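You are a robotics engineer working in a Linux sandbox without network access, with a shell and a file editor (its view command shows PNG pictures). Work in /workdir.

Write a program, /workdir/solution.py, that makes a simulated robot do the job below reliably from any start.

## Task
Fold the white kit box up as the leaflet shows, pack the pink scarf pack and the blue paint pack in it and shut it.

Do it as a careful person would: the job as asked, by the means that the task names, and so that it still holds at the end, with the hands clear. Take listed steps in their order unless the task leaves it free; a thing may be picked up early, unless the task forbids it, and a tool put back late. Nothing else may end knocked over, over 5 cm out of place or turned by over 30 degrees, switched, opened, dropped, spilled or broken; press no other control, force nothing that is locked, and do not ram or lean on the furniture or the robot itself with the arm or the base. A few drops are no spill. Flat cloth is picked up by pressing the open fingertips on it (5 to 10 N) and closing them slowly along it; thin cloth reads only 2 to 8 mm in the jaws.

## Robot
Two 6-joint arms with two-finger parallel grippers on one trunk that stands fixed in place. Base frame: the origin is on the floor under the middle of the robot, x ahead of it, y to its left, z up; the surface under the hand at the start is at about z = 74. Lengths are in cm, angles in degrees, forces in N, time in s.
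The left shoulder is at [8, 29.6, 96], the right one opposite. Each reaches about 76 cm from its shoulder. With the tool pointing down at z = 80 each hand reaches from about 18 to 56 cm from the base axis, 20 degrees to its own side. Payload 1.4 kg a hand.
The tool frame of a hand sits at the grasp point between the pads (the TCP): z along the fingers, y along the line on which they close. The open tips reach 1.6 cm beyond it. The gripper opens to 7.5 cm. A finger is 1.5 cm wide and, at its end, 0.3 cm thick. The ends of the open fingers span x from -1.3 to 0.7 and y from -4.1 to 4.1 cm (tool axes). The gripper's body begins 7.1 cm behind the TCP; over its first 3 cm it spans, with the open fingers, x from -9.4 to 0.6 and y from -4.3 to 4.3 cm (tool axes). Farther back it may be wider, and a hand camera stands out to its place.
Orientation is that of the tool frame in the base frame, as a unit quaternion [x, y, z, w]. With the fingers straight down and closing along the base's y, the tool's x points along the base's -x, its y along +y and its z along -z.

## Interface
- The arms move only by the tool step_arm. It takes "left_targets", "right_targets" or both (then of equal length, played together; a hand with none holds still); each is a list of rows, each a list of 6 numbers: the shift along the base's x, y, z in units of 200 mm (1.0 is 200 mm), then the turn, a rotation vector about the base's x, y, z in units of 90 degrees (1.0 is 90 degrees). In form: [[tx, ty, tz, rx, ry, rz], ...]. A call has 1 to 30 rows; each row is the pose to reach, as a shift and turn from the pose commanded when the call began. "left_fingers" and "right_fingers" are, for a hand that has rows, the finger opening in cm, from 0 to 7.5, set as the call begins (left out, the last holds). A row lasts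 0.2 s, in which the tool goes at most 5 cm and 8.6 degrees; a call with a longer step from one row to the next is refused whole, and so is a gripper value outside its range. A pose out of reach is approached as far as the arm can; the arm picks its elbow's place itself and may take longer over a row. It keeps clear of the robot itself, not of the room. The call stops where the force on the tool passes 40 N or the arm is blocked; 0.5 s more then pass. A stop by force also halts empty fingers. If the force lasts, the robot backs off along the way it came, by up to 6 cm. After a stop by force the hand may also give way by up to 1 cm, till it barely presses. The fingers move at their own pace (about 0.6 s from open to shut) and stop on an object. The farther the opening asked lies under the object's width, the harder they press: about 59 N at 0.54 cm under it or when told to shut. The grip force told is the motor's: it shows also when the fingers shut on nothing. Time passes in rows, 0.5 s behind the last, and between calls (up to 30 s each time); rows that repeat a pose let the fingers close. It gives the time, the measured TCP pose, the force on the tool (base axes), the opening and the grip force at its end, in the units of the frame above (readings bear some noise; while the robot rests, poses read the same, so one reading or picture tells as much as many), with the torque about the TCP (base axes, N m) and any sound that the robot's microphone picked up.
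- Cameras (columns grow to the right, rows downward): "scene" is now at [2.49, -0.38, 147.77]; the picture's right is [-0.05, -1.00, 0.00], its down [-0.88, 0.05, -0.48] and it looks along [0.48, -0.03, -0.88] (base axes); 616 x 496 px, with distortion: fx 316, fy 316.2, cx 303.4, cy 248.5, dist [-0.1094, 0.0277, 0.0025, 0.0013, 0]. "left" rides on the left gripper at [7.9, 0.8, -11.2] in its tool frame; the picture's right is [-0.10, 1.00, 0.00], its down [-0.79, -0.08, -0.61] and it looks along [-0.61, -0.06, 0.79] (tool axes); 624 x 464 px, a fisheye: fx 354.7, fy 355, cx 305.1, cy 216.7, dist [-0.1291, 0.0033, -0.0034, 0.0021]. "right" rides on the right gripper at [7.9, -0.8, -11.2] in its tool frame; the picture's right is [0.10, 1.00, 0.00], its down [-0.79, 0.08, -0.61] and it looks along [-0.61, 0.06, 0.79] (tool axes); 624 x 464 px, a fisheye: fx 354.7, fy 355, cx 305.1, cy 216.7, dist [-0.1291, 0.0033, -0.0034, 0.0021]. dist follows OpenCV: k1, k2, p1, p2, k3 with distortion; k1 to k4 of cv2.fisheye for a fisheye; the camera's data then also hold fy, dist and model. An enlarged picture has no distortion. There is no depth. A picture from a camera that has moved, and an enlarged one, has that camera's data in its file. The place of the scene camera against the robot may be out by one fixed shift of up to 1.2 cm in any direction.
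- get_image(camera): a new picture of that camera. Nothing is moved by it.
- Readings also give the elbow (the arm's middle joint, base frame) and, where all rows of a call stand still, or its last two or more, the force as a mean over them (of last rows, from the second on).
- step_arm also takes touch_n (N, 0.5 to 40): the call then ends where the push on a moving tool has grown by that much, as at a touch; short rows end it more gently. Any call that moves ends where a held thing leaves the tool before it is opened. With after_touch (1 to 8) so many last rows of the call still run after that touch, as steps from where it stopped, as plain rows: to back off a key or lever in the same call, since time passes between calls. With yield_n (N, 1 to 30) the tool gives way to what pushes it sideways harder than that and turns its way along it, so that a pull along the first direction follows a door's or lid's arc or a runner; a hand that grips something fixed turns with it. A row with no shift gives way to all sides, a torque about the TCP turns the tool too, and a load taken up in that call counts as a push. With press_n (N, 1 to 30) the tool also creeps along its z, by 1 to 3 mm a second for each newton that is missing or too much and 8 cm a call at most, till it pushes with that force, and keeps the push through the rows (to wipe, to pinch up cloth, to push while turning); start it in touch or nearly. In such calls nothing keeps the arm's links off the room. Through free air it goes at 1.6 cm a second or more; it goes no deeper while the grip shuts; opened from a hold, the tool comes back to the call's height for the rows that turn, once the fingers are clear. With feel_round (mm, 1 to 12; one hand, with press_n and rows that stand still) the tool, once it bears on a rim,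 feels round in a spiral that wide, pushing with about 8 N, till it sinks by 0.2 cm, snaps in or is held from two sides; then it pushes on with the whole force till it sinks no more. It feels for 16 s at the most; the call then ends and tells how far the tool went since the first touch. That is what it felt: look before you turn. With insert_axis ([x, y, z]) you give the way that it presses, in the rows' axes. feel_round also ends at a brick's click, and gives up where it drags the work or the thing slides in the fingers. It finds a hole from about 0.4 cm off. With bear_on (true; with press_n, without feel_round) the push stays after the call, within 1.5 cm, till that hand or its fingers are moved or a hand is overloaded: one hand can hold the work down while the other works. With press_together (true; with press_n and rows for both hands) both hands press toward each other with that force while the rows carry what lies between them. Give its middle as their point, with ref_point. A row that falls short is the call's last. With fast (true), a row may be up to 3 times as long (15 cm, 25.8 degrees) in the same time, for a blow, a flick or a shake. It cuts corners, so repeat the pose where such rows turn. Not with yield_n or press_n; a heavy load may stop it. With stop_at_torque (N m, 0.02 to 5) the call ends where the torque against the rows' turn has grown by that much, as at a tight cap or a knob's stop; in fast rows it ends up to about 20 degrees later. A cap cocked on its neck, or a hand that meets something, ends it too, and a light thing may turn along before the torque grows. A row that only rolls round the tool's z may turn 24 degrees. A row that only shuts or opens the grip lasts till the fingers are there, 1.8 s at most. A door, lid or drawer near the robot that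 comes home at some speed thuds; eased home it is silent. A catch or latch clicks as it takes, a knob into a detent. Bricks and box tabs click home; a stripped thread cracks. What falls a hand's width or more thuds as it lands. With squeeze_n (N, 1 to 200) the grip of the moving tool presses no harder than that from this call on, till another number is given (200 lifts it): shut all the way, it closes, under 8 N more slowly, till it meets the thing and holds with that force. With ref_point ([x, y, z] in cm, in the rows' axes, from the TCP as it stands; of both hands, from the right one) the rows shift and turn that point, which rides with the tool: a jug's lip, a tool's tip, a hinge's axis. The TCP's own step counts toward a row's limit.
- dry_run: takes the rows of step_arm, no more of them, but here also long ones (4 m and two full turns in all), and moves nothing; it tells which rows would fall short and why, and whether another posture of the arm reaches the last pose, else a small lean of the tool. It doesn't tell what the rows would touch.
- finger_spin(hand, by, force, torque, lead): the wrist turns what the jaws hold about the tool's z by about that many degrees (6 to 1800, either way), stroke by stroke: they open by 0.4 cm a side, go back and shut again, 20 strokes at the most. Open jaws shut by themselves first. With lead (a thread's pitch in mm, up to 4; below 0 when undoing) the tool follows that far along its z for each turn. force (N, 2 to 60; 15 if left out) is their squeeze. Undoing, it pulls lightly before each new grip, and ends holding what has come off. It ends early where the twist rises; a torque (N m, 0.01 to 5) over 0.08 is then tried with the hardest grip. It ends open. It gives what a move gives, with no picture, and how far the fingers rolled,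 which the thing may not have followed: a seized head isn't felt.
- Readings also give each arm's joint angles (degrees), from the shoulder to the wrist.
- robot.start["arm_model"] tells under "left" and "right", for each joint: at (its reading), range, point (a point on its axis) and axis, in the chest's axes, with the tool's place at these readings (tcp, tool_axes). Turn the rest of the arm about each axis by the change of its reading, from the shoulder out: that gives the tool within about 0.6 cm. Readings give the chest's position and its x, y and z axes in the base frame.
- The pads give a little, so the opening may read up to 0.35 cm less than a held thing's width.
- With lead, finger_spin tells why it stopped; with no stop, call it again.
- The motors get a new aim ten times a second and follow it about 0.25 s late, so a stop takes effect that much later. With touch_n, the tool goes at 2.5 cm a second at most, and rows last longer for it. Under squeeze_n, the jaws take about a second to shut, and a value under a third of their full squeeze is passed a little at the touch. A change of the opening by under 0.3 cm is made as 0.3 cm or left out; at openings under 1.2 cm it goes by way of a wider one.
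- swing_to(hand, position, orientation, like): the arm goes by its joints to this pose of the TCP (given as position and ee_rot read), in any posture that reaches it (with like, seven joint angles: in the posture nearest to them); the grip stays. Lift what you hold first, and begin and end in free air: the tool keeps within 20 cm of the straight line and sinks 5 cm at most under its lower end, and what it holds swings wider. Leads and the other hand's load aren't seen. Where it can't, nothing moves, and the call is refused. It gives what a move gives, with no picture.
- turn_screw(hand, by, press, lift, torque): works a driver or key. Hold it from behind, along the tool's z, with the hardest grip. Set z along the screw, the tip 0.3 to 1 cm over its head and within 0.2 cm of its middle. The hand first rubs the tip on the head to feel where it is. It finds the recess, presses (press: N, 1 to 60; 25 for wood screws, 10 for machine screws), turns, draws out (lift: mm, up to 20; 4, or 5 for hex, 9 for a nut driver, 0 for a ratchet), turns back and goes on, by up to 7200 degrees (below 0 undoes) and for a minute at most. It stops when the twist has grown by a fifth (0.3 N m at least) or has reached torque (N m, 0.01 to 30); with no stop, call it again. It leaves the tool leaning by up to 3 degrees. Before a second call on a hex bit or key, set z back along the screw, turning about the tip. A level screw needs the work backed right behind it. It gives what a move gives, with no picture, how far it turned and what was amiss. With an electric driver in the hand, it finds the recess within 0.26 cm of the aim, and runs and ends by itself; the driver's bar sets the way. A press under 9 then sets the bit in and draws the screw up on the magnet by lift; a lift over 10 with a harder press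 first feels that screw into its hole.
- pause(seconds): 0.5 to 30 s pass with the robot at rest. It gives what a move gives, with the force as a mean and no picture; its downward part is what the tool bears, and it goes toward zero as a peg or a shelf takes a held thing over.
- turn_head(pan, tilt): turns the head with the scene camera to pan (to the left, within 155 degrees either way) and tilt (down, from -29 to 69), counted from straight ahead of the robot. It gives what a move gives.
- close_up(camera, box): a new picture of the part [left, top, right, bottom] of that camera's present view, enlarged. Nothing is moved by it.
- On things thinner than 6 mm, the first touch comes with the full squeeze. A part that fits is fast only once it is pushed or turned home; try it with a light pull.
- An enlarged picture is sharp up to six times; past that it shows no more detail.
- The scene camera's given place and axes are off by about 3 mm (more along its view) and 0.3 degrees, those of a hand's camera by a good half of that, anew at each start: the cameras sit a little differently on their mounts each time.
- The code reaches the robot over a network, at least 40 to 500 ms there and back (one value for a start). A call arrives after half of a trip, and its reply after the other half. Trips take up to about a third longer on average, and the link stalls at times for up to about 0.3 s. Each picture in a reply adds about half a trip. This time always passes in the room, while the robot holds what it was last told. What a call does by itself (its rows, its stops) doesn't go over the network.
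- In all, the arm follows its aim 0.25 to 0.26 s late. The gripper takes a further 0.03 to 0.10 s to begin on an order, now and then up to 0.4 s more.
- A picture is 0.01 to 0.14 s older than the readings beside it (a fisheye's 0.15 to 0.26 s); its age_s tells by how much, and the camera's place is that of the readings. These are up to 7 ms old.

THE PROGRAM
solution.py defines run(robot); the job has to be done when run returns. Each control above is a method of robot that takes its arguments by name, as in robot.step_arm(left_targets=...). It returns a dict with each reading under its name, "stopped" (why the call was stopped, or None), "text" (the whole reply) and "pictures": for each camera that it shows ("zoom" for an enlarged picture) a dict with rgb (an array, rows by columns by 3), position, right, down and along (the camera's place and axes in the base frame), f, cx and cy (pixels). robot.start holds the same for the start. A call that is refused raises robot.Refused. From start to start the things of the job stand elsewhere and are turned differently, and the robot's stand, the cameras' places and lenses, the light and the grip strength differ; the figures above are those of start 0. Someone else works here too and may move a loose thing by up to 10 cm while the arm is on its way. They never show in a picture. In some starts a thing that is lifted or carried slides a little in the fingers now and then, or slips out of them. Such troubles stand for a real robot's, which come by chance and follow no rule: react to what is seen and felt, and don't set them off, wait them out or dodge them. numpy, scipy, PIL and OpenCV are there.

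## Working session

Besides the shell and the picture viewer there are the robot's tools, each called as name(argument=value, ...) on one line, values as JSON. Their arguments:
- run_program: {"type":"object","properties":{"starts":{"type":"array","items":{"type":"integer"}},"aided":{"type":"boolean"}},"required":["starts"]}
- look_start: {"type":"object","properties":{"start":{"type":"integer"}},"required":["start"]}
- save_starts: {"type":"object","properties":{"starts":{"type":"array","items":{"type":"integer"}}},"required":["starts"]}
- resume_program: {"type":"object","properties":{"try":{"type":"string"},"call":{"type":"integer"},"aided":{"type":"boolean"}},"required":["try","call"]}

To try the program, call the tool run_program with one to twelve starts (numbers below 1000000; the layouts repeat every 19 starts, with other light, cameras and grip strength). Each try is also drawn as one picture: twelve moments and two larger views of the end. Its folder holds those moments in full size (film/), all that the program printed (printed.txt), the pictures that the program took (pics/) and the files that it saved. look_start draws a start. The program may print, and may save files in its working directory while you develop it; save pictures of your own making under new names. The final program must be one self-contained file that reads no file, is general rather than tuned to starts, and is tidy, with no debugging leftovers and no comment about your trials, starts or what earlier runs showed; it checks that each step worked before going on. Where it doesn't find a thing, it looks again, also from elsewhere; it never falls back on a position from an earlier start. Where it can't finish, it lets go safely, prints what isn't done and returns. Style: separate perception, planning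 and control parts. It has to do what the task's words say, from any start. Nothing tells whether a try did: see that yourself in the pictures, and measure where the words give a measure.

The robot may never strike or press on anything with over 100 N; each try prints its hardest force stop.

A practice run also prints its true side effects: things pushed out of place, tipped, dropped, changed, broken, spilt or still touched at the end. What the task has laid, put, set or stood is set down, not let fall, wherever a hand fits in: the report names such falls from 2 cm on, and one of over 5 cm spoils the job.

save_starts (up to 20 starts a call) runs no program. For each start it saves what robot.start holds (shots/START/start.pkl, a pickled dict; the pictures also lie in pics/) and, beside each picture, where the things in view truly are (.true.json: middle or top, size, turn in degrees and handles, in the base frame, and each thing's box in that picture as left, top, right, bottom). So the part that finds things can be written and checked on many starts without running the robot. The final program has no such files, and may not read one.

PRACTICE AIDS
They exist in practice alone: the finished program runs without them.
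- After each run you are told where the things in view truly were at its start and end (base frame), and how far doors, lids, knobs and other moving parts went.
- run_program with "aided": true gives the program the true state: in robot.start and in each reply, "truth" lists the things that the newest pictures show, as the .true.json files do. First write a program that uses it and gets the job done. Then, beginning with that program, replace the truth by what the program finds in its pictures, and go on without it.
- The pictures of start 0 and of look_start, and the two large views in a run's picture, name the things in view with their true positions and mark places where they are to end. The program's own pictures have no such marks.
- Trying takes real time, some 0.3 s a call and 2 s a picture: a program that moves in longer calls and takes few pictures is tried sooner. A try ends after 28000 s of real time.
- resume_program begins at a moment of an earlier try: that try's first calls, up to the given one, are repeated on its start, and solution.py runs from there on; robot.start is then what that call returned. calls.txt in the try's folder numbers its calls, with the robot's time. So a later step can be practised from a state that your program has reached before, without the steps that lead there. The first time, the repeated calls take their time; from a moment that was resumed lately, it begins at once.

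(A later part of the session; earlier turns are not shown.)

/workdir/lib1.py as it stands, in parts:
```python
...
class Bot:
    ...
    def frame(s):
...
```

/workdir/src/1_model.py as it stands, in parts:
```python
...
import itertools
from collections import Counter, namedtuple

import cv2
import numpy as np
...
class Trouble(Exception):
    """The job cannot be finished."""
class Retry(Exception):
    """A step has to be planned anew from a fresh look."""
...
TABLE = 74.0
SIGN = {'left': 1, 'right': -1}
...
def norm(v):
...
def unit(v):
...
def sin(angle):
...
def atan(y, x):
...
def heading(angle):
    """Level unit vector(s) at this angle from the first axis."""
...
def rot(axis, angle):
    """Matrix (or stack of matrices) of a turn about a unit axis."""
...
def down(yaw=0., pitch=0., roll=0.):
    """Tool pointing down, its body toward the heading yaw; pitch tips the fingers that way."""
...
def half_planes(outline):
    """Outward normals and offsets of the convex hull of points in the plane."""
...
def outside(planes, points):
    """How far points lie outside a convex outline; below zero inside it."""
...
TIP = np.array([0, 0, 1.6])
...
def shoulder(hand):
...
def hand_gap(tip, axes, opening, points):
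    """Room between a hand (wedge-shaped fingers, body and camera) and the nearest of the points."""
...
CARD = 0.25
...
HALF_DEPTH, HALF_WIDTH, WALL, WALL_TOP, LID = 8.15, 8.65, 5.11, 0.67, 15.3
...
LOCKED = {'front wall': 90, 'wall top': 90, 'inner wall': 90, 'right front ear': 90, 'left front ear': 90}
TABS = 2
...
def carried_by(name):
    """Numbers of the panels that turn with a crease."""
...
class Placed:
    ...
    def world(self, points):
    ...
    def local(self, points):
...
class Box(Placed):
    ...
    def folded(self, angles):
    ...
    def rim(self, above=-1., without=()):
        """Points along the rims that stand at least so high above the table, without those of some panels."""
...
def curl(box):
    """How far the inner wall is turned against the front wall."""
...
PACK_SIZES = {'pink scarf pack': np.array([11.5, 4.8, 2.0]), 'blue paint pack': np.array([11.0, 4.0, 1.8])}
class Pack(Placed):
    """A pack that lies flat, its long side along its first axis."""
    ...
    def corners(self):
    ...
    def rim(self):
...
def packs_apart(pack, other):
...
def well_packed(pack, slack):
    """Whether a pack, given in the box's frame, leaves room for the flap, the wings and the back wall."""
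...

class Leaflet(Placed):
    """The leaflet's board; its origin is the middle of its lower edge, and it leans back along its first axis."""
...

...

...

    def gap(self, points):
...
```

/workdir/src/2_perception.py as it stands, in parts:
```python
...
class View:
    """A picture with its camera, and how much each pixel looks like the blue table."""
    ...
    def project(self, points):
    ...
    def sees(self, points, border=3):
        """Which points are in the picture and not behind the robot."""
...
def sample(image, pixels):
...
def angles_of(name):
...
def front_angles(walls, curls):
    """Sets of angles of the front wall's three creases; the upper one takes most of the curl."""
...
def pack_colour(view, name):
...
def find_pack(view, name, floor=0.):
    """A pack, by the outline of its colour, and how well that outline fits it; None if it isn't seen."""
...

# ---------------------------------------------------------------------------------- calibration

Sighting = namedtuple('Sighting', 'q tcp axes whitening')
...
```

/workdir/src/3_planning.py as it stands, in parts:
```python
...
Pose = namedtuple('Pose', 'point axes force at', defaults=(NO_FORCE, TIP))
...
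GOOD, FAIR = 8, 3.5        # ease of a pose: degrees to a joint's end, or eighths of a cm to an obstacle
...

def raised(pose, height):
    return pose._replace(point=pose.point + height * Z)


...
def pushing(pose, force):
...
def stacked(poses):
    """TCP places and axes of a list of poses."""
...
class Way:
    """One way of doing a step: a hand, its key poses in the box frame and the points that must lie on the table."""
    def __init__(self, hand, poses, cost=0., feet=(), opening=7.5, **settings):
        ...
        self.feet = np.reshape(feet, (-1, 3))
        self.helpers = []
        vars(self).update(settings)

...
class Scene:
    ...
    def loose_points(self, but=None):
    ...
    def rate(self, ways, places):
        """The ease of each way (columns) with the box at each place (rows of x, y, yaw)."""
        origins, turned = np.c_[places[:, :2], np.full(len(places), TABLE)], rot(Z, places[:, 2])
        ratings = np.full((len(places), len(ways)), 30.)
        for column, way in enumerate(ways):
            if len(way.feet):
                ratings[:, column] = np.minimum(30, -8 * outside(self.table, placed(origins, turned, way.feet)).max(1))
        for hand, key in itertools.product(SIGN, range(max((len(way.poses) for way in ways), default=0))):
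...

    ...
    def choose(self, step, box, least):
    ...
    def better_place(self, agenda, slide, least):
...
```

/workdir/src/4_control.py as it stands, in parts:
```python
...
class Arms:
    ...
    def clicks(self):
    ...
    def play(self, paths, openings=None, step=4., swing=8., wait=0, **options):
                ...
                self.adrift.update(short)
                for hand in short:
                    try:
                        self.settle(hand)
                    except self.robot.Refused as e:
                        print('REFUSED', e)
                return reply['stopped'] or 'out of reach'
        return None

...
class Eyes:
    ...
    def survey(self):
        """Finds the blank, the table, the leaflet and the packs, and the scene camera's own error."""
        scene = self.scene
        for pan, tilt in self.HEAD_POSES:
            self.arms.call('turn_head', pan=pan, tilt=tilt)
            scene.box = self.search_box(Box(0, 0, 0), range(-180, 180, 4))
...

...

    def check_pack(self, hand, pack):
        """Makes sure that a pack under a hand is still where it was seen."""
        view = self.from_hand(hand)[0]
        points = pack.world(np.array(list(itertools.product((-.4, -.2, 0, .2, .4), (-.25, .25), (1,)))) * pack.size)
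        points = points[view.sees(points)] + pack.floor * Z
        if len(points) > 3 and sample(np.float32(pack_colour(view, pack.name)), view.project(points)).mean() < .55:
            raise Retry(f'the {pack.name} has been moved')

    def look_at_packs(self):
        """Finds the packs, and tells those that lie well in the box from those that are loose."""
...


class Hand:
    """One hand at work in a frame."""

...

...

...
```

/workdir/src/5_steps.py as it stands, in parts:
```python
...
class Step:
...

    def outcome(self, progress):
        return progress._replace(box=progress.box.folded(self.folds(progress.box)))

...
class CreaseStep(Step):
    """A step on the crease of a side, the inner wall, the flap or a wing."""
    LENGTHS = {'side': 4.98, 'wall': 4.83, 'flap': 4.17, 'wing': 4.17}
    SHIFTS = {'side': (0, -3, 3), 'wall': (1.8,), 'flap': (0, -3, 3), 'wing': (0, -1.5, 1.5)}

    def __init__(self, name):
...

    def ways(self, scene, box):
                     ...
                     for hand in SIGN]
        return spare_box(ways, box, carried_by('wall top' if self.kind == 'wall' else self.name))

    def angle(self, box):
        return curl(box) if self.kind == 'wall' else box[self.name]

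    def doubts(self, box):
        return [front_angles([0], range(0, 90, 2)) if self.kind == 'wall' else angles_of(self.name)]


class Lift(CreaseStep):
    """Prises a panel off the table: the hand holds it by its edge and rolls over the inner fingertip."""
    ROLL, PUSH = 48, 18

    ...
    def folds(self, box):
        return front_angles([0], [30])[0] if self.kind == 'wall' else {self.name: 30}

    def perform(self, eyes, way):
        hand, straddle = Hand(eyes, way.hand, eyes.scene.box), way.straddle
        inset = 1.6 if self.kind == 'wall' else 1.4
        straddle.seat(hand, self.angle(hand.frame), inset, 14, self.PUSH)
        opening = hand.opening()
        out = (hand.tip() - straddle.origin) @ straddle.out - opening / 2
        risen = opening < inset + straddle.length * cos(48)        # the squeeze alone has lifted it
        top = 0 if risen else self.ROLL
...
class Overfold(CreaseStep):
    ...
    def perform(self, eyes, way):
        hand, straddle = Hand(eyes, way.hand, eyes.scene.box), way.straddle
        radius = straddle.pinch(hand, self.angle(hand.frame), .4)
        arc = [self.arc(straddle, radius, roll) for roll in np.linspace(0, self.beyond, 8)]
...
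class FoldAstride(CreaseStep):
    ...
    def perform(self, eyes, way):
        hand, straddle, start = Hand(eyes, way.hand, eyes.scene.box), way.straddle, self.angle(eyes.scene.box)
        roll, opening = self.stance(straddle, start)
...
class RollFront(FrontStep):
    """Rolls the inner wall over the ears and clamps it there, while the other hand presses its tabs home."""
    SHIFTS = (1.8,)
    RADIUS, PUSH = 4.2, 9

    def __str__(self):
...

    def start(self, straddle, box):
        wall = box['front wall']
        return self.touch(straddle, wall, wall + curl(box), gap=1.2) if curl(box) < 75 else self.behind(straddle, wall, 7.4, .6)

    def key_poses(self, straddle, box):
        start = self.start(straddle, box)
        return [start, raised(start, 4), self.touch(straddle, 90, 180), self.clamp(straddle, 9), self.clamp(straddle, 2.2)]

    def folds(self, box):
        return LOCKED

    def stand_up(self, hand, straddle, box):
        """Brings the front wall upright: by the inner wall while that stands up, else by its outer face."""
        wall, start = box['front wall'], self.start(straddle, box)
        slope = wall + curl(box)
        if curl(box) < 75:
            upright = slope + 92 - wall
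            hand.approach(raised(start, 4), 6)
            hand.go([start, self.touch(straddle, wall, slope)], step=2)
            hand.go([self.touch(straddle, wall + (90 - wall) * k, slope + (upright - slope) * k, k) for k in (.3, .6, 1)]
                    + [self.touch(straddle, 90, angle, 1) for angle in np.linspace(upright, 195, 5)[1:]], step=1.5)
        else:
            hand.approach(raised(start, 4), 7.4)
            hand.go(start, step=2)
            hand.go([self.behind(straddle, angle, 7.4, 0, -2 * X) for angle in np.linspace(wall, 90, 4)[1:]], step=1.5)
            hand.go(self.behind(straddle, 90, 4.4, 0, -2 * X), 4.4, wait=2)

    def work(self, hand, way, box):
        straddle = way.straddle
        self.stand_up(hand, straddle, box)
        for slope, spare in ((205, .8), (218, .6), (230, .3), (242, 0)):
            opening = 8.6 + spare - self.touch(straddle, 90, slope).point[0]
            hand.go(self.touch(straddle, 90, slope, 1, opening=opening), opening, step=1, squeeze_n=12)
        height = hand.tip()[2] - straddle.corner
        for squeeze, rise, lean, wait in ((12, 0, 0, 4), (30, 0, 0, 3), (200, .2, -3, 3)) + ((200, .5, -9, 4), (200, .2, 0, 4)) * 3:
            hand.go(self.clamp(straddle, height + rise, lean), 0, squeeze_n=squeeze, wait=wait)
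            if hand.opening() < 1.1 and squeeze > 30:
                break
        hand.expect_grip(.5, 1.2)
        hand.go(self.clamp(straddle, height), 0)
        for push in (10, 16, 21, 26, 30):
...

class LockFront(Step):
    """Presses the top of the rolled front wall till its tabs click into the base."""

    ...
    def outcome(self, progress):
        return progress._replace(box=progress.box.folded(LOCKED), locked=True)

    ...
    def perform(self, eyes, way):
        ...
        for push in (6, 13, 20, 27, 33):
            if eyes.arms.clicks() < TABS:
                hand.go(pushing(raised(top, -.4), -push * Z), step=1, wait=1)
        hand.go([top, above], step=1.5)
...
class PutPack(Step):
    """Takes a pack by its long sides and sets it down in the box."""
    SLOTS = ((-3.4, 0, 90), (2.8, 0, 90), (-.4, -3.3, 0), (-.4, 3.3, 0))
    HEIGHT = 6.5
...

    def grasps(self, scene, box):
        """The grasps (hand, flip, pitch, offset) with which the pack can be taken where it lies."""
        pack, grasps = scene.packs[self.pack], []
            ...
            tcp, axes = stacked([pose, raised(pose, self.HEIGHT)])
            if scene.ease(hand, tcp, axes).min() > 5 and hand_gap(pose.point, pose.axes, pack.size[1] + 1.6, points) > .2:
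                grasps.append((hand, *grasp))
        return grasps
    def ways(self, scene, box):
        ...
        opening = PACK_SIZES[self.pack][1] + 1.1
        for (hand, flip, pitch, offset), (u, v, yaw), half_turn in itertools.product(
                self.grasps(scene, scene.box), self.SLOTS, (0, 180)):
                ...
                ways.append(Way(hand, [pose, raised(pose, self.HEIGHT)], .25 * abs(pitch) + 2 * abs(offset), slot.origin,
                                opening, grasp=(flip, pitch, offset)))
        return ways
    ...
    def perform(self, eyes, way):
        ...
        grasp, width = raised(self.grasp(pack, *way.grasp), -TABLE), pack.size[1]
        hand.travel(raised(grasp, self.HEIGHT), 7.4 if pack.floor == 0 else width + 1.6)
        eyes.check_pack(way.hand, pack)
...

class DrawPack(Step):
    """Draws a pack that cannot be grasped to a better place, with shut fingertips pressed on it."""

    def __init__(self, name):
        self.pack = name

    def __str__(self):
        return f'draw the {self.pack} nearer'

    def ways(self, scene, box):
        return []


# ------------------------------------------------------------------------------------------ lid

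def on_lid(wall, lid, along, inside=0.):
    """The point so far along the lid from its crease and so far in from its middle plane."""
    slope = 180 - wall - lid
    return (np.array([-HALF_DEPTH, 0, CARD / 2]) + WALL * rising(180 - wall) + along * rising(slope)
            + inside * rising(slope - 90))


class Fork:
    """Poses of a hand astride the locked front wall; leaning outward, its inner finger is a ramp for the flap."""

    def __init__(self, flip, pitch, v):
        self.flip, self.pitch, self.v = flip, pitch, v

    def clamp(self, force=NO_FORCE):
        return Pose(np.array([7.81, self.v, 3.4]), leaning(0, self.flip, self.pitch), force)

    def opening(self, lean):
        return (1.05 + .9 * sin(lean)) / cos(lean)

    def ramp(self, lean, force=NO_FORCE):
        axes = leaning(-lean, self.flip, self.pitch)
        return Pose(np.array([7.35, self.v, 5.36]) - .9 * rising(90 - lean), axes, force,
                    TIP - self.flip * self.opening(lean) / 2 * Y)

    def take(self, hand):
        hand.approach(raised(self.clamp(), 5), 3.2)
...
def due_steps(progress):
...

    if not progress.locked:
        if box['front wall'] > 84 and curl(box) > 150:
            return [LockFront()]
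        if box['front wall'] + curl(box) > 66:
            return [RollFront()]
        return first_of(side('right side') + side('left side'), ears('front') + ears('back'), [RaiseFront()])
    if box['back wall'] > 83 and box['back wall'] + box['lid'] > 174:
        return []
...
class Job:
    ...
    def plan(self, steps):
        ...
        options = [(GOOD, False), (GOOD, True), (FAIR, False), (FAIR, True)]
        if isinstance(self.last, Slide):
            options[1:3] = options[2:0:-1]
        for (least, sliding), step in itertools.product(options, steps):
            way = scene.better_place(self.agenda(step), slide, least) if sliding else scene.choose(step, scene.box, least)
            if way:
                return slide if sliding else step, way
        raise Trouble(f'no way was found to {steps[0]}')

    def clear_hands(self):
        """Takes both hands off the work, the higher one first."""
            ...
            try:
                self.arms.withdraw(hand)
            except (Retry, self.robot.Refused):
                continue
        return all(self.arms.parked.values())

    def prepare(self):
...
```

```bash
cd /workdir; cat > /tmp/e.py <<'E'
exec(open('/workdir/tools/ed.py').read())
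# --- crease step without the wall kind
sub("""    \"\"\"A step on the crease of a side, the inner wall, the flap or a wing.\"\"\"
    LENGTHS = {'side': 4.98, 'wall': 4.83, 'flap': 4.17, 'wing': 4.17}
    SHIFTS = {'side': (0, -3, 3), 'wall': (1.8,), 'flap': (0, -3, 3), 'wing': (0, -1.5, 1.5)}
""","""    \"\"\"A step on the crease of a side, the flap or a wing.\"\"\"
    LENGTHS = {'side': 4.98, 'flap': 4.17, 'wing': 4.17}
    SHIFTS = {'side': (0, -3, 3), 'flap': (0, -3, 3), 'wing': (0, -1.5, 1.5)}
""")
sub("""carried_by('wall top' if self.kind == 'wall' else self.name))

    def angle(self, box):
        return curl(box) if self.kind == 'wall' else box[self.name]

    def doubts(self, box):
        return [front_angles([0], range(0, 90, 2)) if self.kind == 'wall' else angles_of(self.name)]
""","""carried_by(self.name))

    def doubts(self, box):
        return [angles_of(self.name)]
""")
sub("return front_angles([0], [30])[0] if self.kind == 'wall' else {self.name: 30}","return {self.name: 30}")
sub("""        inset = 1.6 if self.kind == 'wall' else 1.4
        straddle.seat(hand, self.angle(hand.frame), inset, 14, self.PUSH)""","""        straddle.seat(hand, hand.frame[self.name], self.INSET, 14, self.PUSH)""")
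sub("risen = opening < inset + straddle","risen = opening < self.INSET + straddle")
sub("ROLL, PUSH = 48, 18","INSET, ROLL, PUSH = 1.4, 48, 18")
sub("straddle.pinch(hand, self.angle(hand.frame), .4)","straddle.pinch(hand, hand.frame[self.name], .4)")
sub("way.straddle, self.angle(eyes.scene.box)","way.straddle, eyes.scene.box[self.name]")
sub("""                for hand in short:
                    try:
                        self.settle(hand)
                    except self.robot.Refused as e:
                        print('REFUSED', e)
""","""                for hand in short:
                    with suppress(self.robot.Refused):
                        self.settle(hand)
""")
sub("from collections import Counter, namedtuple\n","from collections import Counter, namedtuple\nfrom contextlib import suppress\n")
sub("""            try:
                self.arms.withdraw(hand)
            except (Retry, self.robot.Refused):
                continue
""","""            with suppress(Retry, self.robot.Refused):
                self.arms.withdraw(hand)
""")

# --- roll front
between("    def start(self, straddle, box):","class LockFront(Step):",'''    def start(self, straddle, box):
        wall = box['front wall']
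        if curl(box) < self.CURLED:
            return self.touch(straddle, wall, wall + curl(box), gap=1.2)
        return self.behind(straddle, wall, 7.4, .6) if curl(box) < self.ROLLED else self.clamp(straddle, 4)

    def key_poses(self, straddle, box):
        start = self.start(straddle, box)
        return [start, raised(start, 4), self.touch(straddle, 90, 180), self.clamp(straddle, 9), self.clamp(straddle, 2.2)]

    def folds(self, box):
        return LOCKED

    def roll(self, hand, straddle, box):
        """Brings the front wall upright, by the inner wall while that stands up, and the inner wall down."""
        wall, start, standing = box['front wall'], self.start(straddle, box), curl(box) < self.CURLED
        slope = wall + curl(box)
        hand.approach(raised(start, 4), 6 if standing else 7.4)
        hand.go(start, step=2)
        if standing:
            upright = slope + 92 - wall
            hand.go([self.touch(straddle, wall + (90 - wall) * k, slope + (upright - slope) * k, k) for k in (0, .3, .6, 1)]
                    + [self.touch(straddle, 90, angle, 1) for angle in np.linspace(upright, 195, 5)[1:]], step=1.5)
        elif curl(box) < self.ROLLED:
            hand.go([self.behind(straddle, angle, 7.4, 0, -2 * X) for angle in np.linspace(wall, 90, 4)[1:]], step=1.5)
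            hand.go(self.behind(straddle, 90, 4.4, 0, -2 * X), 4.4, wait=2)
        for slope, spare in ((205, .8), (218, .6), (230, .3), (242, 0)) * (curl(box) < self.ROLLED):
            opening = 8.6 + (spare if standing else -.5) - self.touch(straddle, 90, slope).point[0]
            pose = self.touch(straddle, 90, slope, 1, opening=opening)
            hand.go(pose if standing else pushing(pose, pose.force * Z - X), opening, step=1, squeeze_n=12)

    def work(self, hand, way, box):
        straddle = way.straddle
        self.roll(hand, straddle, box)
        height = hand.tip()[2] - straddle.corner
        for squeeze, rise, lean, wait in ((12, 0, 0, 4), (30, 0, 0, 3), (200, .2, -3, 3)) + ((200, .5, -9, 4), (200, .2, 0, 4)) * 3:
            hand.go(self.clamp(straddle, height + rise, lean), 0, squeeze_n=squeeze, wait=wait)
            if hand.opening() < 1.1 and squeeze > 30:
                break
        hand.expect_grip(.5, 1.2)
        hand.go(self.clamp(straddle, height), 0)
        for push in (10, 16, 21, 26, 30):
            if hand.arms.clicks() < TABS:
                hand.go(pushing(self.clamp(straddle, height), 3 * X - push * Z), 0, squeeze_n=10, step=1, wait=2)
        hand.go(self.clamp(straddle, hand.tip()[2]), 0, step=1)
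        hand.go(self.clamp(straddle, hand.tip()[2]), 5, wait=3)
        hand.go(self.clamp(straddle, 9))


''')
sub("""    \"\"\"Rolls the inner wall over the ears and clamps it there, while the other hand presses its tabs home.\"\"\"
    SHIFTS = (1.8,)
    RADIUS, PUSH = 4.2, 9
""","""    \"\"\"Rolls the inner wall over the ears, clamps it there and draws it down till its tabs click into the base.\"\"\"
    SHIFTS = (1.8,)
    RADIUS, PUSH = 4.2, 9
    CURLED, ROLLED = 75, 140
""")
sub("""Presses the top of the rolled front wall till its tabs click into the base.""","""Presses the top of the rolled front wall, so that its tabs sit right home in the base.""")
sub("""        return progress._replace(box=progress.box.folded(LOCKED), locked=True)""","""        return progress._replace(box=progress.box.folded(LOCKED), locked=True, tries=progress.tries + Counter([str(self)]))""")
sub("""            if eyes.arms.clicks() < TABS:
                hand.go(pushing(raised(top""","""            if push <= 20 or eyes.arms.clicks() < TABS:
                hand.go(pushing(raised(top""")
sub("""    if not progress.locked:
        if box['front wall'] > 84 and curl(box) > 150:
            return [LockFront()]
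        if box['front wall'] + curl(box) > 66:
            return [RollFront()]
        return first_of(side('right side') + side('left side'), ears('front') + ears('back'), [RaiseFront()])
""","""    pressed = progress.tries[str(LockFront())]
    if not progress.locked:
        if box['front wall'] > 84 and curl(box) > 150 and pressed <= progress.tries[str(RollFront())]:
            return [LockFront()]
        if box['front wall'] + curl(box) > 66:
            return [RollFront()]
        return first_of(side('right side') + side('left side'), ears('front') + ears('back'), [RaiseFront()])
    if not pressed:
        return [LockFront()]
""")

# --- packs
between("    def check_pack(self, hand, pack):","    def look_at_packs(self):",'''    def check_pack(self, hand, pack):
        """Makes sure that a pack under a hand is still where it was seen."""
        if not shows_pack(self.from_hand(hand)[0], pack):
            raise Retry(f'the {pack.name} has been moved')

''')
sub('''# ---------------------------------------------------------------------------------- calibration
''','''def shows_pack(view, pack, slack=1.):
    """Whether the pack's colour lies where the pack should be, and nowhere else."""
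    grid = np.array(list(itertools.product(np.arange(-16, 16, .25), np.arange(-16, 16, .25), [pack.floor + pack.size[2]])))
    beyond = (abs(grid[:, :2]) - pack.size[:2] / 2).max(1)
    points = pack.world(grid)
    mask = ndimage.binary_opening(pack_colour(view, pack.name), iterations=2)
    coloured = (sample(np.float32(mask), view.project(points)) > .5) & view.sees(points)
    rays = unit(points - view.position)
    beyond = np.minimum(beyond, (abs(pack.local(points - rays / rays[:, 2:] * -pack.size[2])[:, :2]) - pack.size[:2] / 2).max(1))
    within, expected = (coloured & (beyond < slack)).sum(), (view.sees(points) & (beyond < 0)).sum()
    return within >= .2 * expected and (coloured & (beyond > slack)).sum() <= .08 * within + 8


# ---------------------------------------------------------------------------------- calibration
''')
between("class DrawPack(Step):","# ------------------------------------------------------------------------------------------ lid",'''class DrawPack(Step):
    """Draws a pack that is hard to grasp to a better place, with shut fingertips pressed on it."""
    PUSH, DRAG = 5, 2

    def __init__(self, name):
        self.pack = name

    def __str__(self):
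        return f'draw the {self.pack} nearer'

    def handiness(self, scene, centres, yaws):
        """How easily a pack could be grasped at these places."""
        best = np.full(len(centres), -99.)
        for hand, flip, pitch in itertools.product(SIGN, (0, 180), (0, 10, 20)):
            axes = down(yaws + flip, pitch)
            ease = np.minimum(*(scene.ease(hand, centres + up * Z - axes @ TIP, axes) for up in (.6, 7)))
            best = np.maximum(best, np.minimum(ease, 16) - .2 * pitch)
        return best

    def shifts(self, scene, box, pack):
        """The best free straight paths for the pack, with their costs; on the way it may swing into line."""
        shifts = np.array([far * heading(bearing) for far, bearing in itertools.product(range(4, 25, 2), range(0, 360, 10))])
        stops = pack.origin + shifts[:, None] * np.linspace(0, 1, 6)[:, None]
        things = np.r_[box.rim(), scene.loose_points(self.pack)]
        room = np.minimum(norm((stops[..., None, :] - things)[..., :2]).min(-1) - 6.5, -outside(scene.table, stops) - 5)
        if scene.leaflet:
            room = np.minimum(room, scene.leaflet.gap(stops) - 6.5)
        yaws = np.full(len(shifts), pack.yaw), atan(shifts[:, 1], shifts[:, 0])
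        values = [self.handiness(scene, stops[:, -1], yaw) for yaw in yaws]
        costs = .3 * norm(shifts) - sum(values) / 2 + 2 * np.maximum(0, 2 - room[:, -1])
        gain = sum(values) / 2 - self.handiness(scene, pack.origin[None], yaws[0][:1])
        usable = np.flatnonzero((room.min(1) >= np.minimum(room[:, 0] - .3, 0)) & (gain > 3))
        return [(shifts[k], costs[k]) for k in usable[np.argsort(costs[usable])][:12]]

    def ways(self, scene, box):
        ways, pack = [], scene.packs[self.pack]
        if self.handiness(scene, pack.origin[None], np.array([pack.yaw]))[0] > GOOD:
            return ways
        things = np.r_[box.rim(1.), scene.loose_points(self.pack)]
        for (shift, cost), hand, offset in itertools.product(self.shifts(scene, box, pack), SIGN, (-3.5, 0, 3.5)):
            start = pack.world([offset, 0, pack.size[2] + .3])
            behind = max(0, (pack.origin - start) @ unit(shift))
            for pitch, spin in itertools.product(range(0, 66, 8), (0, -45, 45, -90, 90)):
                axes = down(atan(*(start - shoulder(hand))[1::-1]), pitch) @ rot(Z, spin)
                poses = [Pose(point, axes) for point in (start, start + 5 * Z, start + shift, start + shift + 5 * Z)]
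                if (scene.ease(hand, *stacked(poses)).min() > FAIR
                        and hand_gap(np.linspace(start, start + shift, 4), axes, 0, things).min() > .8):
                    ways.append(Way(hand, [in_frame(box, pose) for pose in poses],
                                    2 * cost + .1 * pitch + .03 * abs(spin) + 3 * behind, opening=0))
        return ways

    def perform(self, eyes, way):
        hand, (start, above, goal, over) = Hand(eyes, way.hand, eyes.scene.box), way.poses
        hand.travel(above, 0)
        eyes.check_pack(way.hand, eyes.scene.packs[self.pack])
        hand.go(raised(start, .3), step=2)
        hand.go(pushing(start, -self.PUSH * Z), step=.7)
        force = self.DRAG * unit(goal.point - start.point) - self.PUSH * Z
        hand.go([Pose(point, start.axes, force) for point in np.linspace(start.point, goal.point, 6)], step=1.5)
        hand.go([goal, over], step=1.5)


''')
sub('''def raised(pose, height):''','''def in_frame(frame, pose):
    return Pose(frame.local(pose.point), frame.axes.T @ pose.axes, frame.axes.T @ pose.force, pose.at)


def raised(pose, height):''')
sub("""        if isinstance(self.last, Slide):
            options[1:3] = options[2:0:-1]
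        for (least, sliding), step in itertools.product(options, steps):
            way = scene.better_place(self.agenda(step), slide, least) if sliding else scene.choose(step, scene.box, least)
""","""        if isinstance(self.last, Slide):
            options[1:3] = options[2:0:-1]
        if steps[0].pack:
            steps = [step for put in steps for step in (DrawPack(put.pack), put)]
        for (least, sliding), step in itertools.product(options, steps):
            if sliding and isinstance(step, DrawPack):
                continue
            way = scene.better_place(self.agenda(step), slide, least) if sliding else scene.choose(step, scene.box, least)
""")
E
python3 /tmp/e.py && cat > /tmp/a.py <<'E'
exec(open('/workdir/tools/dev.py').read())
S=pickle.load(open('/workdir/runs/080_start16/states.pkl','rb'));print(list(S))
s=scene_of('080_start16',488)
for n in PACK_SIZES:
    t=time.time();d=DrawPack(n);p=s.packs[n];print(n,p.x,p.y,p.yaw,d.handiness(s,p.origin[None],np.array([p.yaw])))
    print(d.shifts(s,s.box,p)[:3]);W=d.ways(s,s.box);print(len(W),time.time()-t)
    for least in (GOOD,FAIR):
        w=s.choose(d,s.box,least)
        if w: print(w.hand,w.ease,w.cost,s.box.world(w.poses[0].point),s.box.world(w.poses[2].point),s.box.axes@w.poses[0].axes[:,2],s.box.axes@w.poses[0].axes[:,0])
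E
python3 /tmp/a.py
```

```text
[457, 488, 498]
pink scarf pack 64.81253710828517 -2.056365398996415 86.61813117413826 [-50.]
[(array([-8.66,  5.  ,  0.  ]), np.float64(30.03538802830961)), (array([-7.71,  9.19,  0.  ]), np.float64(30.515448445482935)), (array([-7.66,  6.43,  0.  ]), np.float64(31.055314983435373))]
25 0.8898088932037354
left 30.0 67.73089689096587 [65.02  1.44 76.3 ] [57.31 10.63 76.3 ] [ 0.58 -0.28 -0.77] [-0.44 -0.9  -0.  ]
left 30.0 67.73089689096587 [65.02  1.44 76.3 ] [57.31 10.63 76.3 ] [ 0.58 -0.28 -0.77] [-0.44 -0.9  -0.  ]
blue paint pack 65.76608378402648 15.94226592923221 14.885252671917332 [-50.]
[(array([-15.76,   2.78,   0.  ]), np.float64(-11.200000000000001)), (array([-15.04,   5.47,   0.  ]), np.float64(-11.200000000000001)), (array([-13.86,   8.  ,   0.  ]), np.float64(-11.188857052811212))]
651 1.9987246990203857
left 30.0 -19.200000000000003 [62.38 15.04 76.1 ] [46.63 17.82 76.1 ] [ 0.51 -0.14 -0.85] [-0.82  0.22 -0.53]
left 30.0 -19.200000000000003 [62.38 15.04 76.1 ] [46.63 17.82 76.1 ] [ 0.51 -0.14 -0.85] [-0.82  0.22 -0.53]
```

```bash
cd /workdir; cat > /tmp/e.py <<'E'
exec(open('/workdir/tools/ed.py').read())
sub("""        self.helpers = []
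        vars(self)""","""        self.helpers, self.limit = [], 30.           # the limit caps the ease that the poses alone would give
        vars(self)""")
sub("ratings = np.full((len(places), len(ways)), 30.)","ratings = np.tile([float(way.limit) for way in ways], (len(places), 1))")
sub("np.minimum(30, -8 * outside(self.table","np.minimum(way.limit, -8 * outside(self.table")
sub("""        \"\"\"The best free straight paths for the pack, with their costs; on the way it may swing into line.\"\"\"""","""        \"\"\"The best free straight paths for the pack, with their costs and how handy it lies after them.\"\"\"""")
sub("""        values = [self.handiness(scene, stops[:, -1], yaw) for yaw in yaws]
        costs = .3 * norm(shifts) - sum(values) / 2 + 2 * np.maximum(0, 2 - room[:, -1])
        gain = sum(values) / 2 - self""","""        values = sum(self.handiness(scene, stops[:, -1], yaw) for yaw in yaws) / 2        # it may swing into line
        costs = .3 * norm(shifts) - values + 2 * np.maximum(0, 2 - room[:, -1])
        gain = values - self""")
sub("return [(shifts[k], costs[k]) for k in","return [(shifts[k], costs[k], values[k]) for k in")
sub("for (shift, cost), hand, offset in","for (shift, cost, value), hand, offset in")
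sub("+ 3 * behind, opening=0))","+ 3 * behind, opening=0,\n                                    limit=30 if value > GOOD else FAIR))")
sub("""            if scene.ease(hand, tcp, axes).min() > 5 and hand_gap(pose.point, pose.axes, pack.size[1] + 1.6, points) > .2:
                grasps.append((hand, *grasp))""","""            ease = scene.ease(hand, tcp, axes).min()
            if ease > FAIR and hand_gap(pose.point, pose.axes, pack.size[1] + 1.6, points) > .2:
                grasps.append((ease, hand, *grasp))""")
sub("The grasps (hand, flip, pitch, offset)","The grasps (ease, hand, flip, pitch, offset)")
sub("for (hand, flip, pitch, offset), (u, v, yaw), half_turn","for (ease, hand, flip, pitch, offset), (u, v, yaw), half_turn")
sub("opening, grasp=(flip, pitch, offset)))","opening, grasp=(flip, pitch, offset), limit=ease))")
E
python3 /tmp/e.py; cat > /tmp/a.py <<'E'
exec(open('/workdir/tools/dev.py').read())
s=scene_of('080_start16',488);print(vars(s.leaflet)['x'],s.leaflet.y,s.leaflet.yaw)
fs=sorted(glob.glob('/workdir/runs/080_start16/pics/*left.png'));print(fs[-1])
v=View(load(fs[-1]));p=s.packs['blue paint pack']
im=v.picture['rgb'].copy();poly(im,v,p.corners()[[1,3,7,5]]);m=pack_colour(v,p.name)
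q,f=find_pack(v,p.name);print(p.x,p.y,p.yaw,q.x,q.y,q.yaw,f)
for d in (0,.5,1,1.5,2,4): print(d,[shows_pack(v,Pack(p.name,q.x+d*a,q.y+d*b,q.yaw)) for a,b in ((1,0),(-1,0),(0,1),(0,-1))])
sheet([im,np.uint8(np.dstack([m]*3)*255)],2,scale=.7)
E
python3 /tmp/a.py
```

```text
41.583333333333336 -23.416666666666668 -43.333333333333336
/workdir/runs/080_start16/pics/549_left.png
65.76608378402648 15.94226592923221 14.885252671917332 66.595744263704 16.725105519287652 13.443264011607464 0.9220042425339197
0 [np.True_, np.True_, np.True_, np.True_]
0.5 [np.True_, np.True_, np.True_, np.True_]
1 [np.True_, np.True_, np.True_, np.True_]
1.5 [np.False_, np.True_, np.True_, np.False_]
2 [np.False_, np.True_, np.False_, np.False_]
4 [np.False_, np.True_, np.False_, np.False_]
```

View /tmp/m.png

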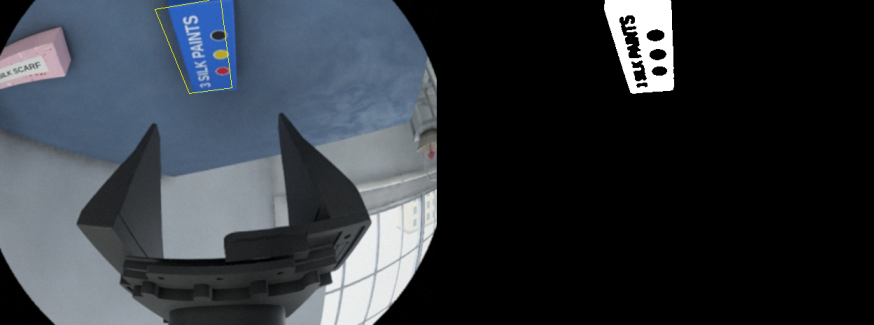

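```bash
cd /workdir; cat > /tmp/e.py <<'E'
exec(open('/workdir/tools/ed.py').read())
between("def shows_pack(","# ---------------------------------------------------------------------------------- calibration",'''def shows_pack(view, pack, slack=1.2):
    """Whether the pack's colour lies where the pack should be, as far as dark fingers don't hide it, and nowhere else."""
    steps = np.arange(-16, 16, .25)
    points = pack.world(np.array(list(itertools.product(steps, steps, [pack.floor + pack.size[2]]))))
    points = points[view.sees(points)]
    pixels, rays = view.project(points), points - view.position
    beyond = np.minimum(*((abs(pack.local(points - rays / rays[:, 2:] * depth)[:, :2]) - pack.size[:2] / 2).max(1)
                          for depth in (0, pack.size[2])))
    coloured = sample(np.float32(ndimage.binary_opening(pack_colour(view, pack.name), iterations=2)), pixels) > .5
    wanted = (beyond < -slack) & (sample(view.rgb.sum(2), pixels) > 170)
    if coloured.sum() > 30:
        wanted &= outside(half_planes(points[coloured, :2]), points) > 0
    return wanted.sum() + (coloured & (beyond > slack)).sum() < 16


''')
E
python3 /tmp/e.py; python3 /tmp/a.py; python3 tools/build.py dev resume=080_start16:488 tail=10
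```

```text
41.583333333333336 -23.416666666666668 -43.333333333333336
/workdir/runs/080_start16/pics/549_left.png
65.76608378402648 15.94226592923221 14.885252671917332 66.595744263704 16.725105519287652 13.443264011607464 0.9220042425339197
0 [np.True_, np.True_, np.True_, np.True_]
0.5 [np.True_, np.True_, np.True_, np.True_]
1 [np.True_, np.True_, np.True_, np.True_]
1.5 [np.False_, np.True_, np.False_, np.False_]
2 [np.False_, np.True_, np.False_, np.False_]
4 [np.False_, np.False_, np.False_, np.False_]
```

resume_program(try="080_start16", call=486, aided=true)

```text
start 16: the program ran to its end; ended at 978 s after 54 calls; force stops 0; side effects: none; picture: runs/081_start16/film.png
truly, at the start (base frame, cm): white kit box middle [40.0, -0.3, 74.1], turned 141.0 degrees; pink scarf pack middle [65.1, -1.8, 75.0], turned 87.0 degrees; white kit box inside top [39.9, -0.4, 74.3], turned 141.0 degrees; blue paint pack middle [65.9, 16.3, 74.9], turned -165.0 degrees; white kit box back wall middle [33.3, -8.7, 74.1], turned to -0.0 degrees (shut 90.0, open 0.0); white kit box right front ear middle [38.0, 15.1, 74.1], turned to -0.0 degrees (shut 90.0, open 0.0); white kit box lid middle [26.9, -16.6, 74.1], turned to 0.0 degrees (shut 90.0, open 0.0); white kit box right back ear middle [24.6, -1.6, 74.1], turned to 0.0 degrees (shut 90.0, open 0.0); white kit box right side middle [31.2, 6.7, 74.1], turned to 0.0 degrees (shut 90.0, open 0.0); white kit box left back ear middle [42.0, -15.7, 74.1], turned to 0.0 degrees (shut 90.0, open 0.0); white kit box right lid wing middle [18.7, -10.5, 74.1], turned to 0.0 degrees (shut 90.0, open 0.0); white kit box left lid wing middle [34.6, -23.3, 74.1], turned to 0.0 degrees (shut 90.0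, open 0.0); white kit box front wall middle [46.7, 8.0, 74.1], turned to -0.0 degrees (shut 90.0, open 0.0); white kit box wall top middle [48.5, 10.3, 74.1], turned to -0.0 degrees (shut 90.0, open 0.0); white kit box inner wall middle [50.3, 12.5, 74.1], turned to -0.0 degrees (shut 90.0, open 0.0); white kit box lid flap middle [20.8, -24.2, 74.1], turned to 0.0 degrees (shut 90.0, open 0.0)
truly, at the end (base frame, cm): white kit box middle [39.0, 5.6, 74.1], turned 153.0 degrees; pink scarf pack middle [54.5, 17.0, 75.0], turned 87.0 degrees; white kit box inside top [39.0, 5.5, 74.3], turned 153.0 degrees; blue paint pack middle [37.5, 2.5, 75.2], turned 153.0 degrees; kit box leaflet middle [49.0, -30.0, 87.3], turned -132.0 degrees; white kit box lid flap middle [24.9, -21.6, 74.2], turned to 0.6 degrees (shut 90.0, open 0.0); white kit box right front ear middle [37.5, 15.2, 76.7], turned to 89.6 degrees (shut 90.0, open 0.0); white kit box left lid wing middle [38.3, -17.9, 74.2], turned to 0.1 degrees (shut 90.0, open 0.0); white kit box lid middle [29.4, -13.0, 74.2], turned to -0.1 degrees (shut 90.0, open 0.0); white kit box wall top middle [42.7, 12.6, 79.3], turned to 89.5 degrees (shut 90.0, open 0.0); white kit box right side middle [31.3, 9.6, 76.7], turned to 89.2 degrees (shut 90.0, open 0.0); white kit box front wall middle [42.8, 12.9, 76.7], turned to 89.4 degrees (shut 90.0, open 0.0); white kit box inner wall middle [42.5, 12.3, 76.7], turned to 89.7 degrees (shut 90.0, open 0.0); white kit box right lid wing middle [20.2, -8.6, 74.2], turned to 0.5 degrees (shut 90.0, open 0.0); white kit box left front ear middle [47.8, 9.9, 76.7], turned to 89.6 degrees (shut 90.0, open 0.0); white kit box left back ear middle [40.6, -4.1, 76.7], turned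 to 88.6 degrees (shut 90.0, open 0.0)
truly, parts that move: white kit box back wall turns from 90 (shut) to 0 (open) degrees: -0 at the start, -0 to 0.2 on the way, 0.1 at the end; white kit box right front ear turns from 90 (shut) to 0 (open) degrees: -0 at the start, -0 to 93.5 on the way, 89.6 at the end; white kit box lid turns from 90 (shut) to 0 (open) degrees: 0 at the start, -0.2 to 0 on the way, -0.1 at the end; white kit box right back ear turns from 90 (shut) to 0 (open) degrees: 0 at the start, 0 to 88 on the way, 87.9 at the end; white kit box right side turns from 90 (shut) to 0 (open) degrees: 0 at the start, 0 to 90.6 on the way, 89.2 at the end; white kit box left back ear turns from 90 (shut) to 0 (open) degrees: 0 at the start, 0 to 88.6 on the way, 88.6 at the end; white kit box right lid wing turns from 90 (shut) to 0 (open) degrees: 0 at the start, 0 to 0.5 on the way, 0.5 at the end; white kit box left lid wing turns from 90 (shut) to 0 (open) degrees: 0 at the start, 0 to 0.1 on the way, 0.1 at the end
e the righ
```

```bash
cd /workdir; python3 tools/lg.py 081; tail -12 runs/081_start16/log.txt | cut -c1-200
```

```text
== 081_start16
=> @(39 5 63) FW=90 WT=90/81 IW=90/98 RS=89 RFE=90 RBE=88 LS=89 LFE=90 LBE=89
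489 press front wall's tabs home L e19 c0 => WT=90 IW=90
502 draw blue paint pack nearer L e30 c-19 =>
514 pack blue paint pack L e27 c1 grasp=(0, 5, 0) =>
530 draw pink scarf pack nearer L e30 c-10 => !! no way was found to draw the pink scarf pack nearer. Not done: pack t
      [524] l (-6.1 0.1 7.0)(-1.0 0.1 6.9) F (-0 -1 -2) box (0.1 0.2 0.1) 0 
      [525] l (21.5 23.3 22.5)(26.1 25.7 22.5) F (-1 3 -3) box (0.1 0.2 0.1) 0 
[526] 74s    =: at (39.1 5.4 62.6) err (0.1 -0.2 -0.4)
[530] 79s > draw the pink scarf pack nearer left e30 c-10  
      [531] l (8.2 -24.7 7.5)w0.00 F (-0 2 0) box (0.1 0.2 0.1) 0 
      [533] l (8.3 -24.9 3.0)w0.00 F (-1 9 2) box (0.1 0.2 0.1) 0 
      [534] l (8.4 -24.0 1.4)w0.00 F (1 -5 4) box (0.1 0.2 0.1) 0 
      [535] l (20.1 -6.0 1.7)w0.00 F (-1 -4 4) box (0.1 0.2 0.1) 0 
      [536] l (20.0 -6.3 7.1)w0.00 F (-1 1 -2) box (0.1 0.2 0.1) 0 
      [537] l (23.7 24.5 22.3)w0.00 F (2 -4 2) box (0.1 0.2 0.1) 0 
[538] 89s    =: at (39.1 5.4 62.6) err (0.1 -0.2 -0.4)
   PRINT Stopped: no way was found to draw the pink scarf pack nearer. Not done: pack the pink scarf pack, lift the flap, fold the flap up, lift the right wing, fold the right wing up, crease the righ
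```

```bash
cd /workdir; cat > /tmp/a.py <<'E'
exec(open('/workdir/tools/dev.py').read())
S=pickle.load(open('/workdir/runs/081_start16/states.pkl','rb'));print(list(S))
s=scene_of('081_start16',list(S)[-1]);n='pink scarf pack'
p=s.packs[n];print(p.x,p.y,p.yaw,[(q.x,q.y,q.yaw) for q in s.packed.values()])
print(DrawPack(n).handiness(s,p.origin[None],np.array([p.yaw])))
P=PutPack(n);print(np.round([g[0] for g in P.grasps(s,s.box)],1),[g[1:] for g in P.grasps(s,s.box)]);W=P.ways(s,s.box);print(len(W))
print(s.rate(W,np.array([[s.box.x,s.box.y,s.box.yaw]])))
E
python3 /tmp/a.py
```

```text
[489, 502, 514, 530, 542]
54.34714221608469 16.540663332698372 87.36979924974015 [(np.float64(-3.473860005334367), np.float64(-0.13056962731978114), np.float64(91.18384363987637))]
[16.]
[22.9 22.9 22.5 21.3 20.7 21.5 19.3 18.1 20.1 16.7 14.8 18.1 13.6 10.9 15.7  9.9  6.  12.9  5.4  9.4  5.2  8.2  6.4 12.2 11.3 15.3 15.6 17.6 10.1 18.3 19.4 14.8 20.5 20.9 19.3 22.3 21.9 22.1 23.7
 22.7 24.3 24.7 23.1 26.  25.5 23.1 27.5] [('left', 0, -10, 0), ('left', 0, -10, -2.5), ('left', 0, -10, 2.5), ('left', 0, -5, 0), ('left', 0, -5, -2.5), ('left', 0, -5, 2.5), ('left', 0, 0, 0), ('left', 0, 0, -2.5), ('left', 0, 0, 2.5), ('left', 0, 5, 0), ('left', 0, 5, -2.5), ('left', 0, 5, 2.5), ('left', 0, 10, 0), ('left', 0, 10, -2.5), ('left', 0, 10, 2.5), ('left', 0, 15, 0), ('left', 0, 15, -2.5), ('left', 0, 15, 2.5), ('left', 0, 20, 0), ('left', 0, 20, 2.5), ('left', 0, 25, 2.5), ('left', 180, -10, -2.5), ('left', 180, -5, 0), ('left', 180, -5, -2.5), ('left', 180, 0, 0), ('left', 180, 0, -2.5), ('left', 180, 5, 0), ('left', 180, 5, -2.5), ('left', 180, 5, 2.5), ('left', 180, 10, 0), ('left', 180, 10, -2.5), ('left', 180, 10, 2.5), ('left', 180, 15, 0), ('left', 180, 15, -2.5), ('left', 180, 15, 2.5),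 ('left', 180, 20, 0), ('left', 180, 20, -2.5), ('left', 180, 20, 2.5), ('left', 180, 25, 0), ('left', 180, 25, -2.5), ('left', 180, 25, 2.5), ('left', 180, 30, 0), ('left', 180, 30, -2.5), ('left', 180, 30, 2.5), ('left', 180, 35, 0), ('left', 180, 35, -2.5), ('left', 180, 35, 2.5)]
0
[]
```

```bash
cd /workdir; cat > /tmp/e.py <<'E'
exec(open('/workdir/tools/ed.py').read())
between("    SLOTS = ((-3.4, 0, 90)","    def __init__(self, name):",'''    HALVES = ([(u, 0, 90) for u in (-3.4, -3.1, -2.8)], [(u, 0, 90) for u in (2.2, 2.5, 2.8, 3.1)],
              [(-.5, v, 0) for v in (3.2, 3.6, 4)], [(-.5, -v, 0) for v in (3.2, 3.6, 4)])
    HEIGHT = 6.5

''')
between("    def grasps(self, scene, box):","    def outcome(self, progress):\n        return progress._replace(packed",'''    def grasps(self, scene):
        """The best grasps (cost, ease, hand, flip, pitch, offset) with which the pack can be taken where it lies."""
        pack, best = scene.packs[self.pack], []
        points = np.r_[scene.box.rim(1.), scene.loose_points(self.pack)]
        for hand, flip in itertools.product(SIGN, (0, 180)):
            grasps = []
            for pitch, offset in itertools.product(range(-10, 36, 5), (0, -2.5, 2.5)):
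                pose = self.grasp(pack, flip, pitch, offset)
                ease = scene.ease(hand, *stacked([pose, raised(pose, self.HEIGHT)])).min()
                if ease > FAIR and hand_gap(pose.point, pose.axes, self.spread(pack), points) > 0:
                    grasps.append((.25 * abs(pitch) + 2 * abs(offset), ease, hand, flip, pitch, offset))
            best += sorted(grasps, key=lambda grasp: grasp[0] - 2 * min(grasp[1], 12))[:5]
        return best

    def spread(self, pack):
        """The opening with which the fingers come down beside a pack."""
        return pack.size[1] + 1.2 if pack.floor else 7.4

    def ways(self, scene, box):
        ways, others = [], [pack for name, pack in scene.packed.items() if name != self.pack]
        points = np.concatenate([box.local(box.rim(1.))] + [pack.rim() - TABLE * Z for pack in others])
        opening = PACK_SIZES[self.pack][1] + .8
        for (cost, ease, hand, *grasp), half, half_turn in itertools.product(self.grasps(scene), self.HALVES, (0, 180)):
            slots = [Pack(self.pack, u, v, yaw + half_turn, CARD) for u, v, yaw in half]
            poses = [raised(self.grasp(slot, *grasp), -TABLE) for slot in slots if all(packs_apart(slot, other) for other in others)]
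            gaps = [min(.4, hand_gap(pose.point, pose.axes, opening, points)) + .01 * norm(pose.point) for pose in poses]
            if max(gaps, default=-1) > 0:
                pose = poses[np.argmax(gaps)]
                ways.append(Way(hand, [pose, raised(pose, self.HEIGHT)], cost - 10 * max(gaps) + 3 * abs(sin(half[0][2])),
                                pose.point, opening, grasp=grasp, limit=ease))
        return ways

''')
sub("hand.travel(raised(grasp, self.HEIGHT), 7.4 if pack.floor == 0 else width + 1.6)","hand.travel(raised(grasp, self.HEIGHT), self.spread(pack))")
sub('''class Leaflet(Placed):''','''def in_one_half(pack):
    """Whether a pack, given in the box's frame, leaves the other half of the box free."""
    u, v, _ = pack.corners().T
    return u.max() < -.2 or u.min() > -.4 or v.max() < .3 or v.min() > -.3


class Leaflet(Placed):''')
between("        scene = self.scene\n        for name in PACK_SIZES:\n            for pan, tilt","class Hand:",'''        scene, found = self.scene, {}
        for name in PACK_SIZES:
            for pan, tilt in self.HEAD_POSES[1:] + self.HEAD_POSES[:1]:
                pack, _ = find_pack(self.whole(), name)
                if pack:
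                    break
                self.arms.call('turn_head', pan=pan, tilt=tilt)
            else:
                raise Trouble(f'the {name} was not found')
            inside = abs(scene.box.local(pack.origin)[:2]).max() < HALF_DEPTH
            found[name] = find_pack(self.zoom(pack.corners()), name, CARD * inside)[0] or pack
        stowed = [Pack(name, *scene.box.local(pack.origin)[:2], pack.yaw - scene.box.yaw, pack.floor) for name, pack in found.items()]
        stowed = [pack for pack in stowed if well_packed(pack, slack=.6)]
        scene.packed = {pack.name: pack for pack in stowed if len(stowed) == len(found) or in_one_half(pack)}
        scene.packs = {name: pack for name, pack in found.items() if name not in scene.packed}


''')
E
python3 /tmp/e.py; tail -8 runs/081_start16/calls.txt; python3 tools/build.py dev resume=081_start16:542 tail=10
```

```text
533 970.9 s step_arm
534 973.0 s step_arm
535 976.4 s step_arm
536 976.5 s close_up
537 976.8 s get_image
538 977.3 s close_up
539 977.5 s get_image
540 977.7 s close_up
```

```bash
cd /workdir; cat > /tmp/e.py <<'E'
exec(open('/workdir/tools/ed.py').read())
sub("""        for (cost, ease, hand, *grasp), half, half_turn in itertools.product(self.grasps(scene), self.HALVES, (0, 180)):""",
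"""        grasps = self.grasps(scene) if self.pack in scene.packs else []
        for (cost, ease, hand, *grasp), half, half_turn in itertools.product(grasps, self.HALVES, (0, 180)):""")
E
python3 /tmp/e.py; python3 tools/build.py dev resume=081_start16:542 tail=10
```

```text
(no output)
```

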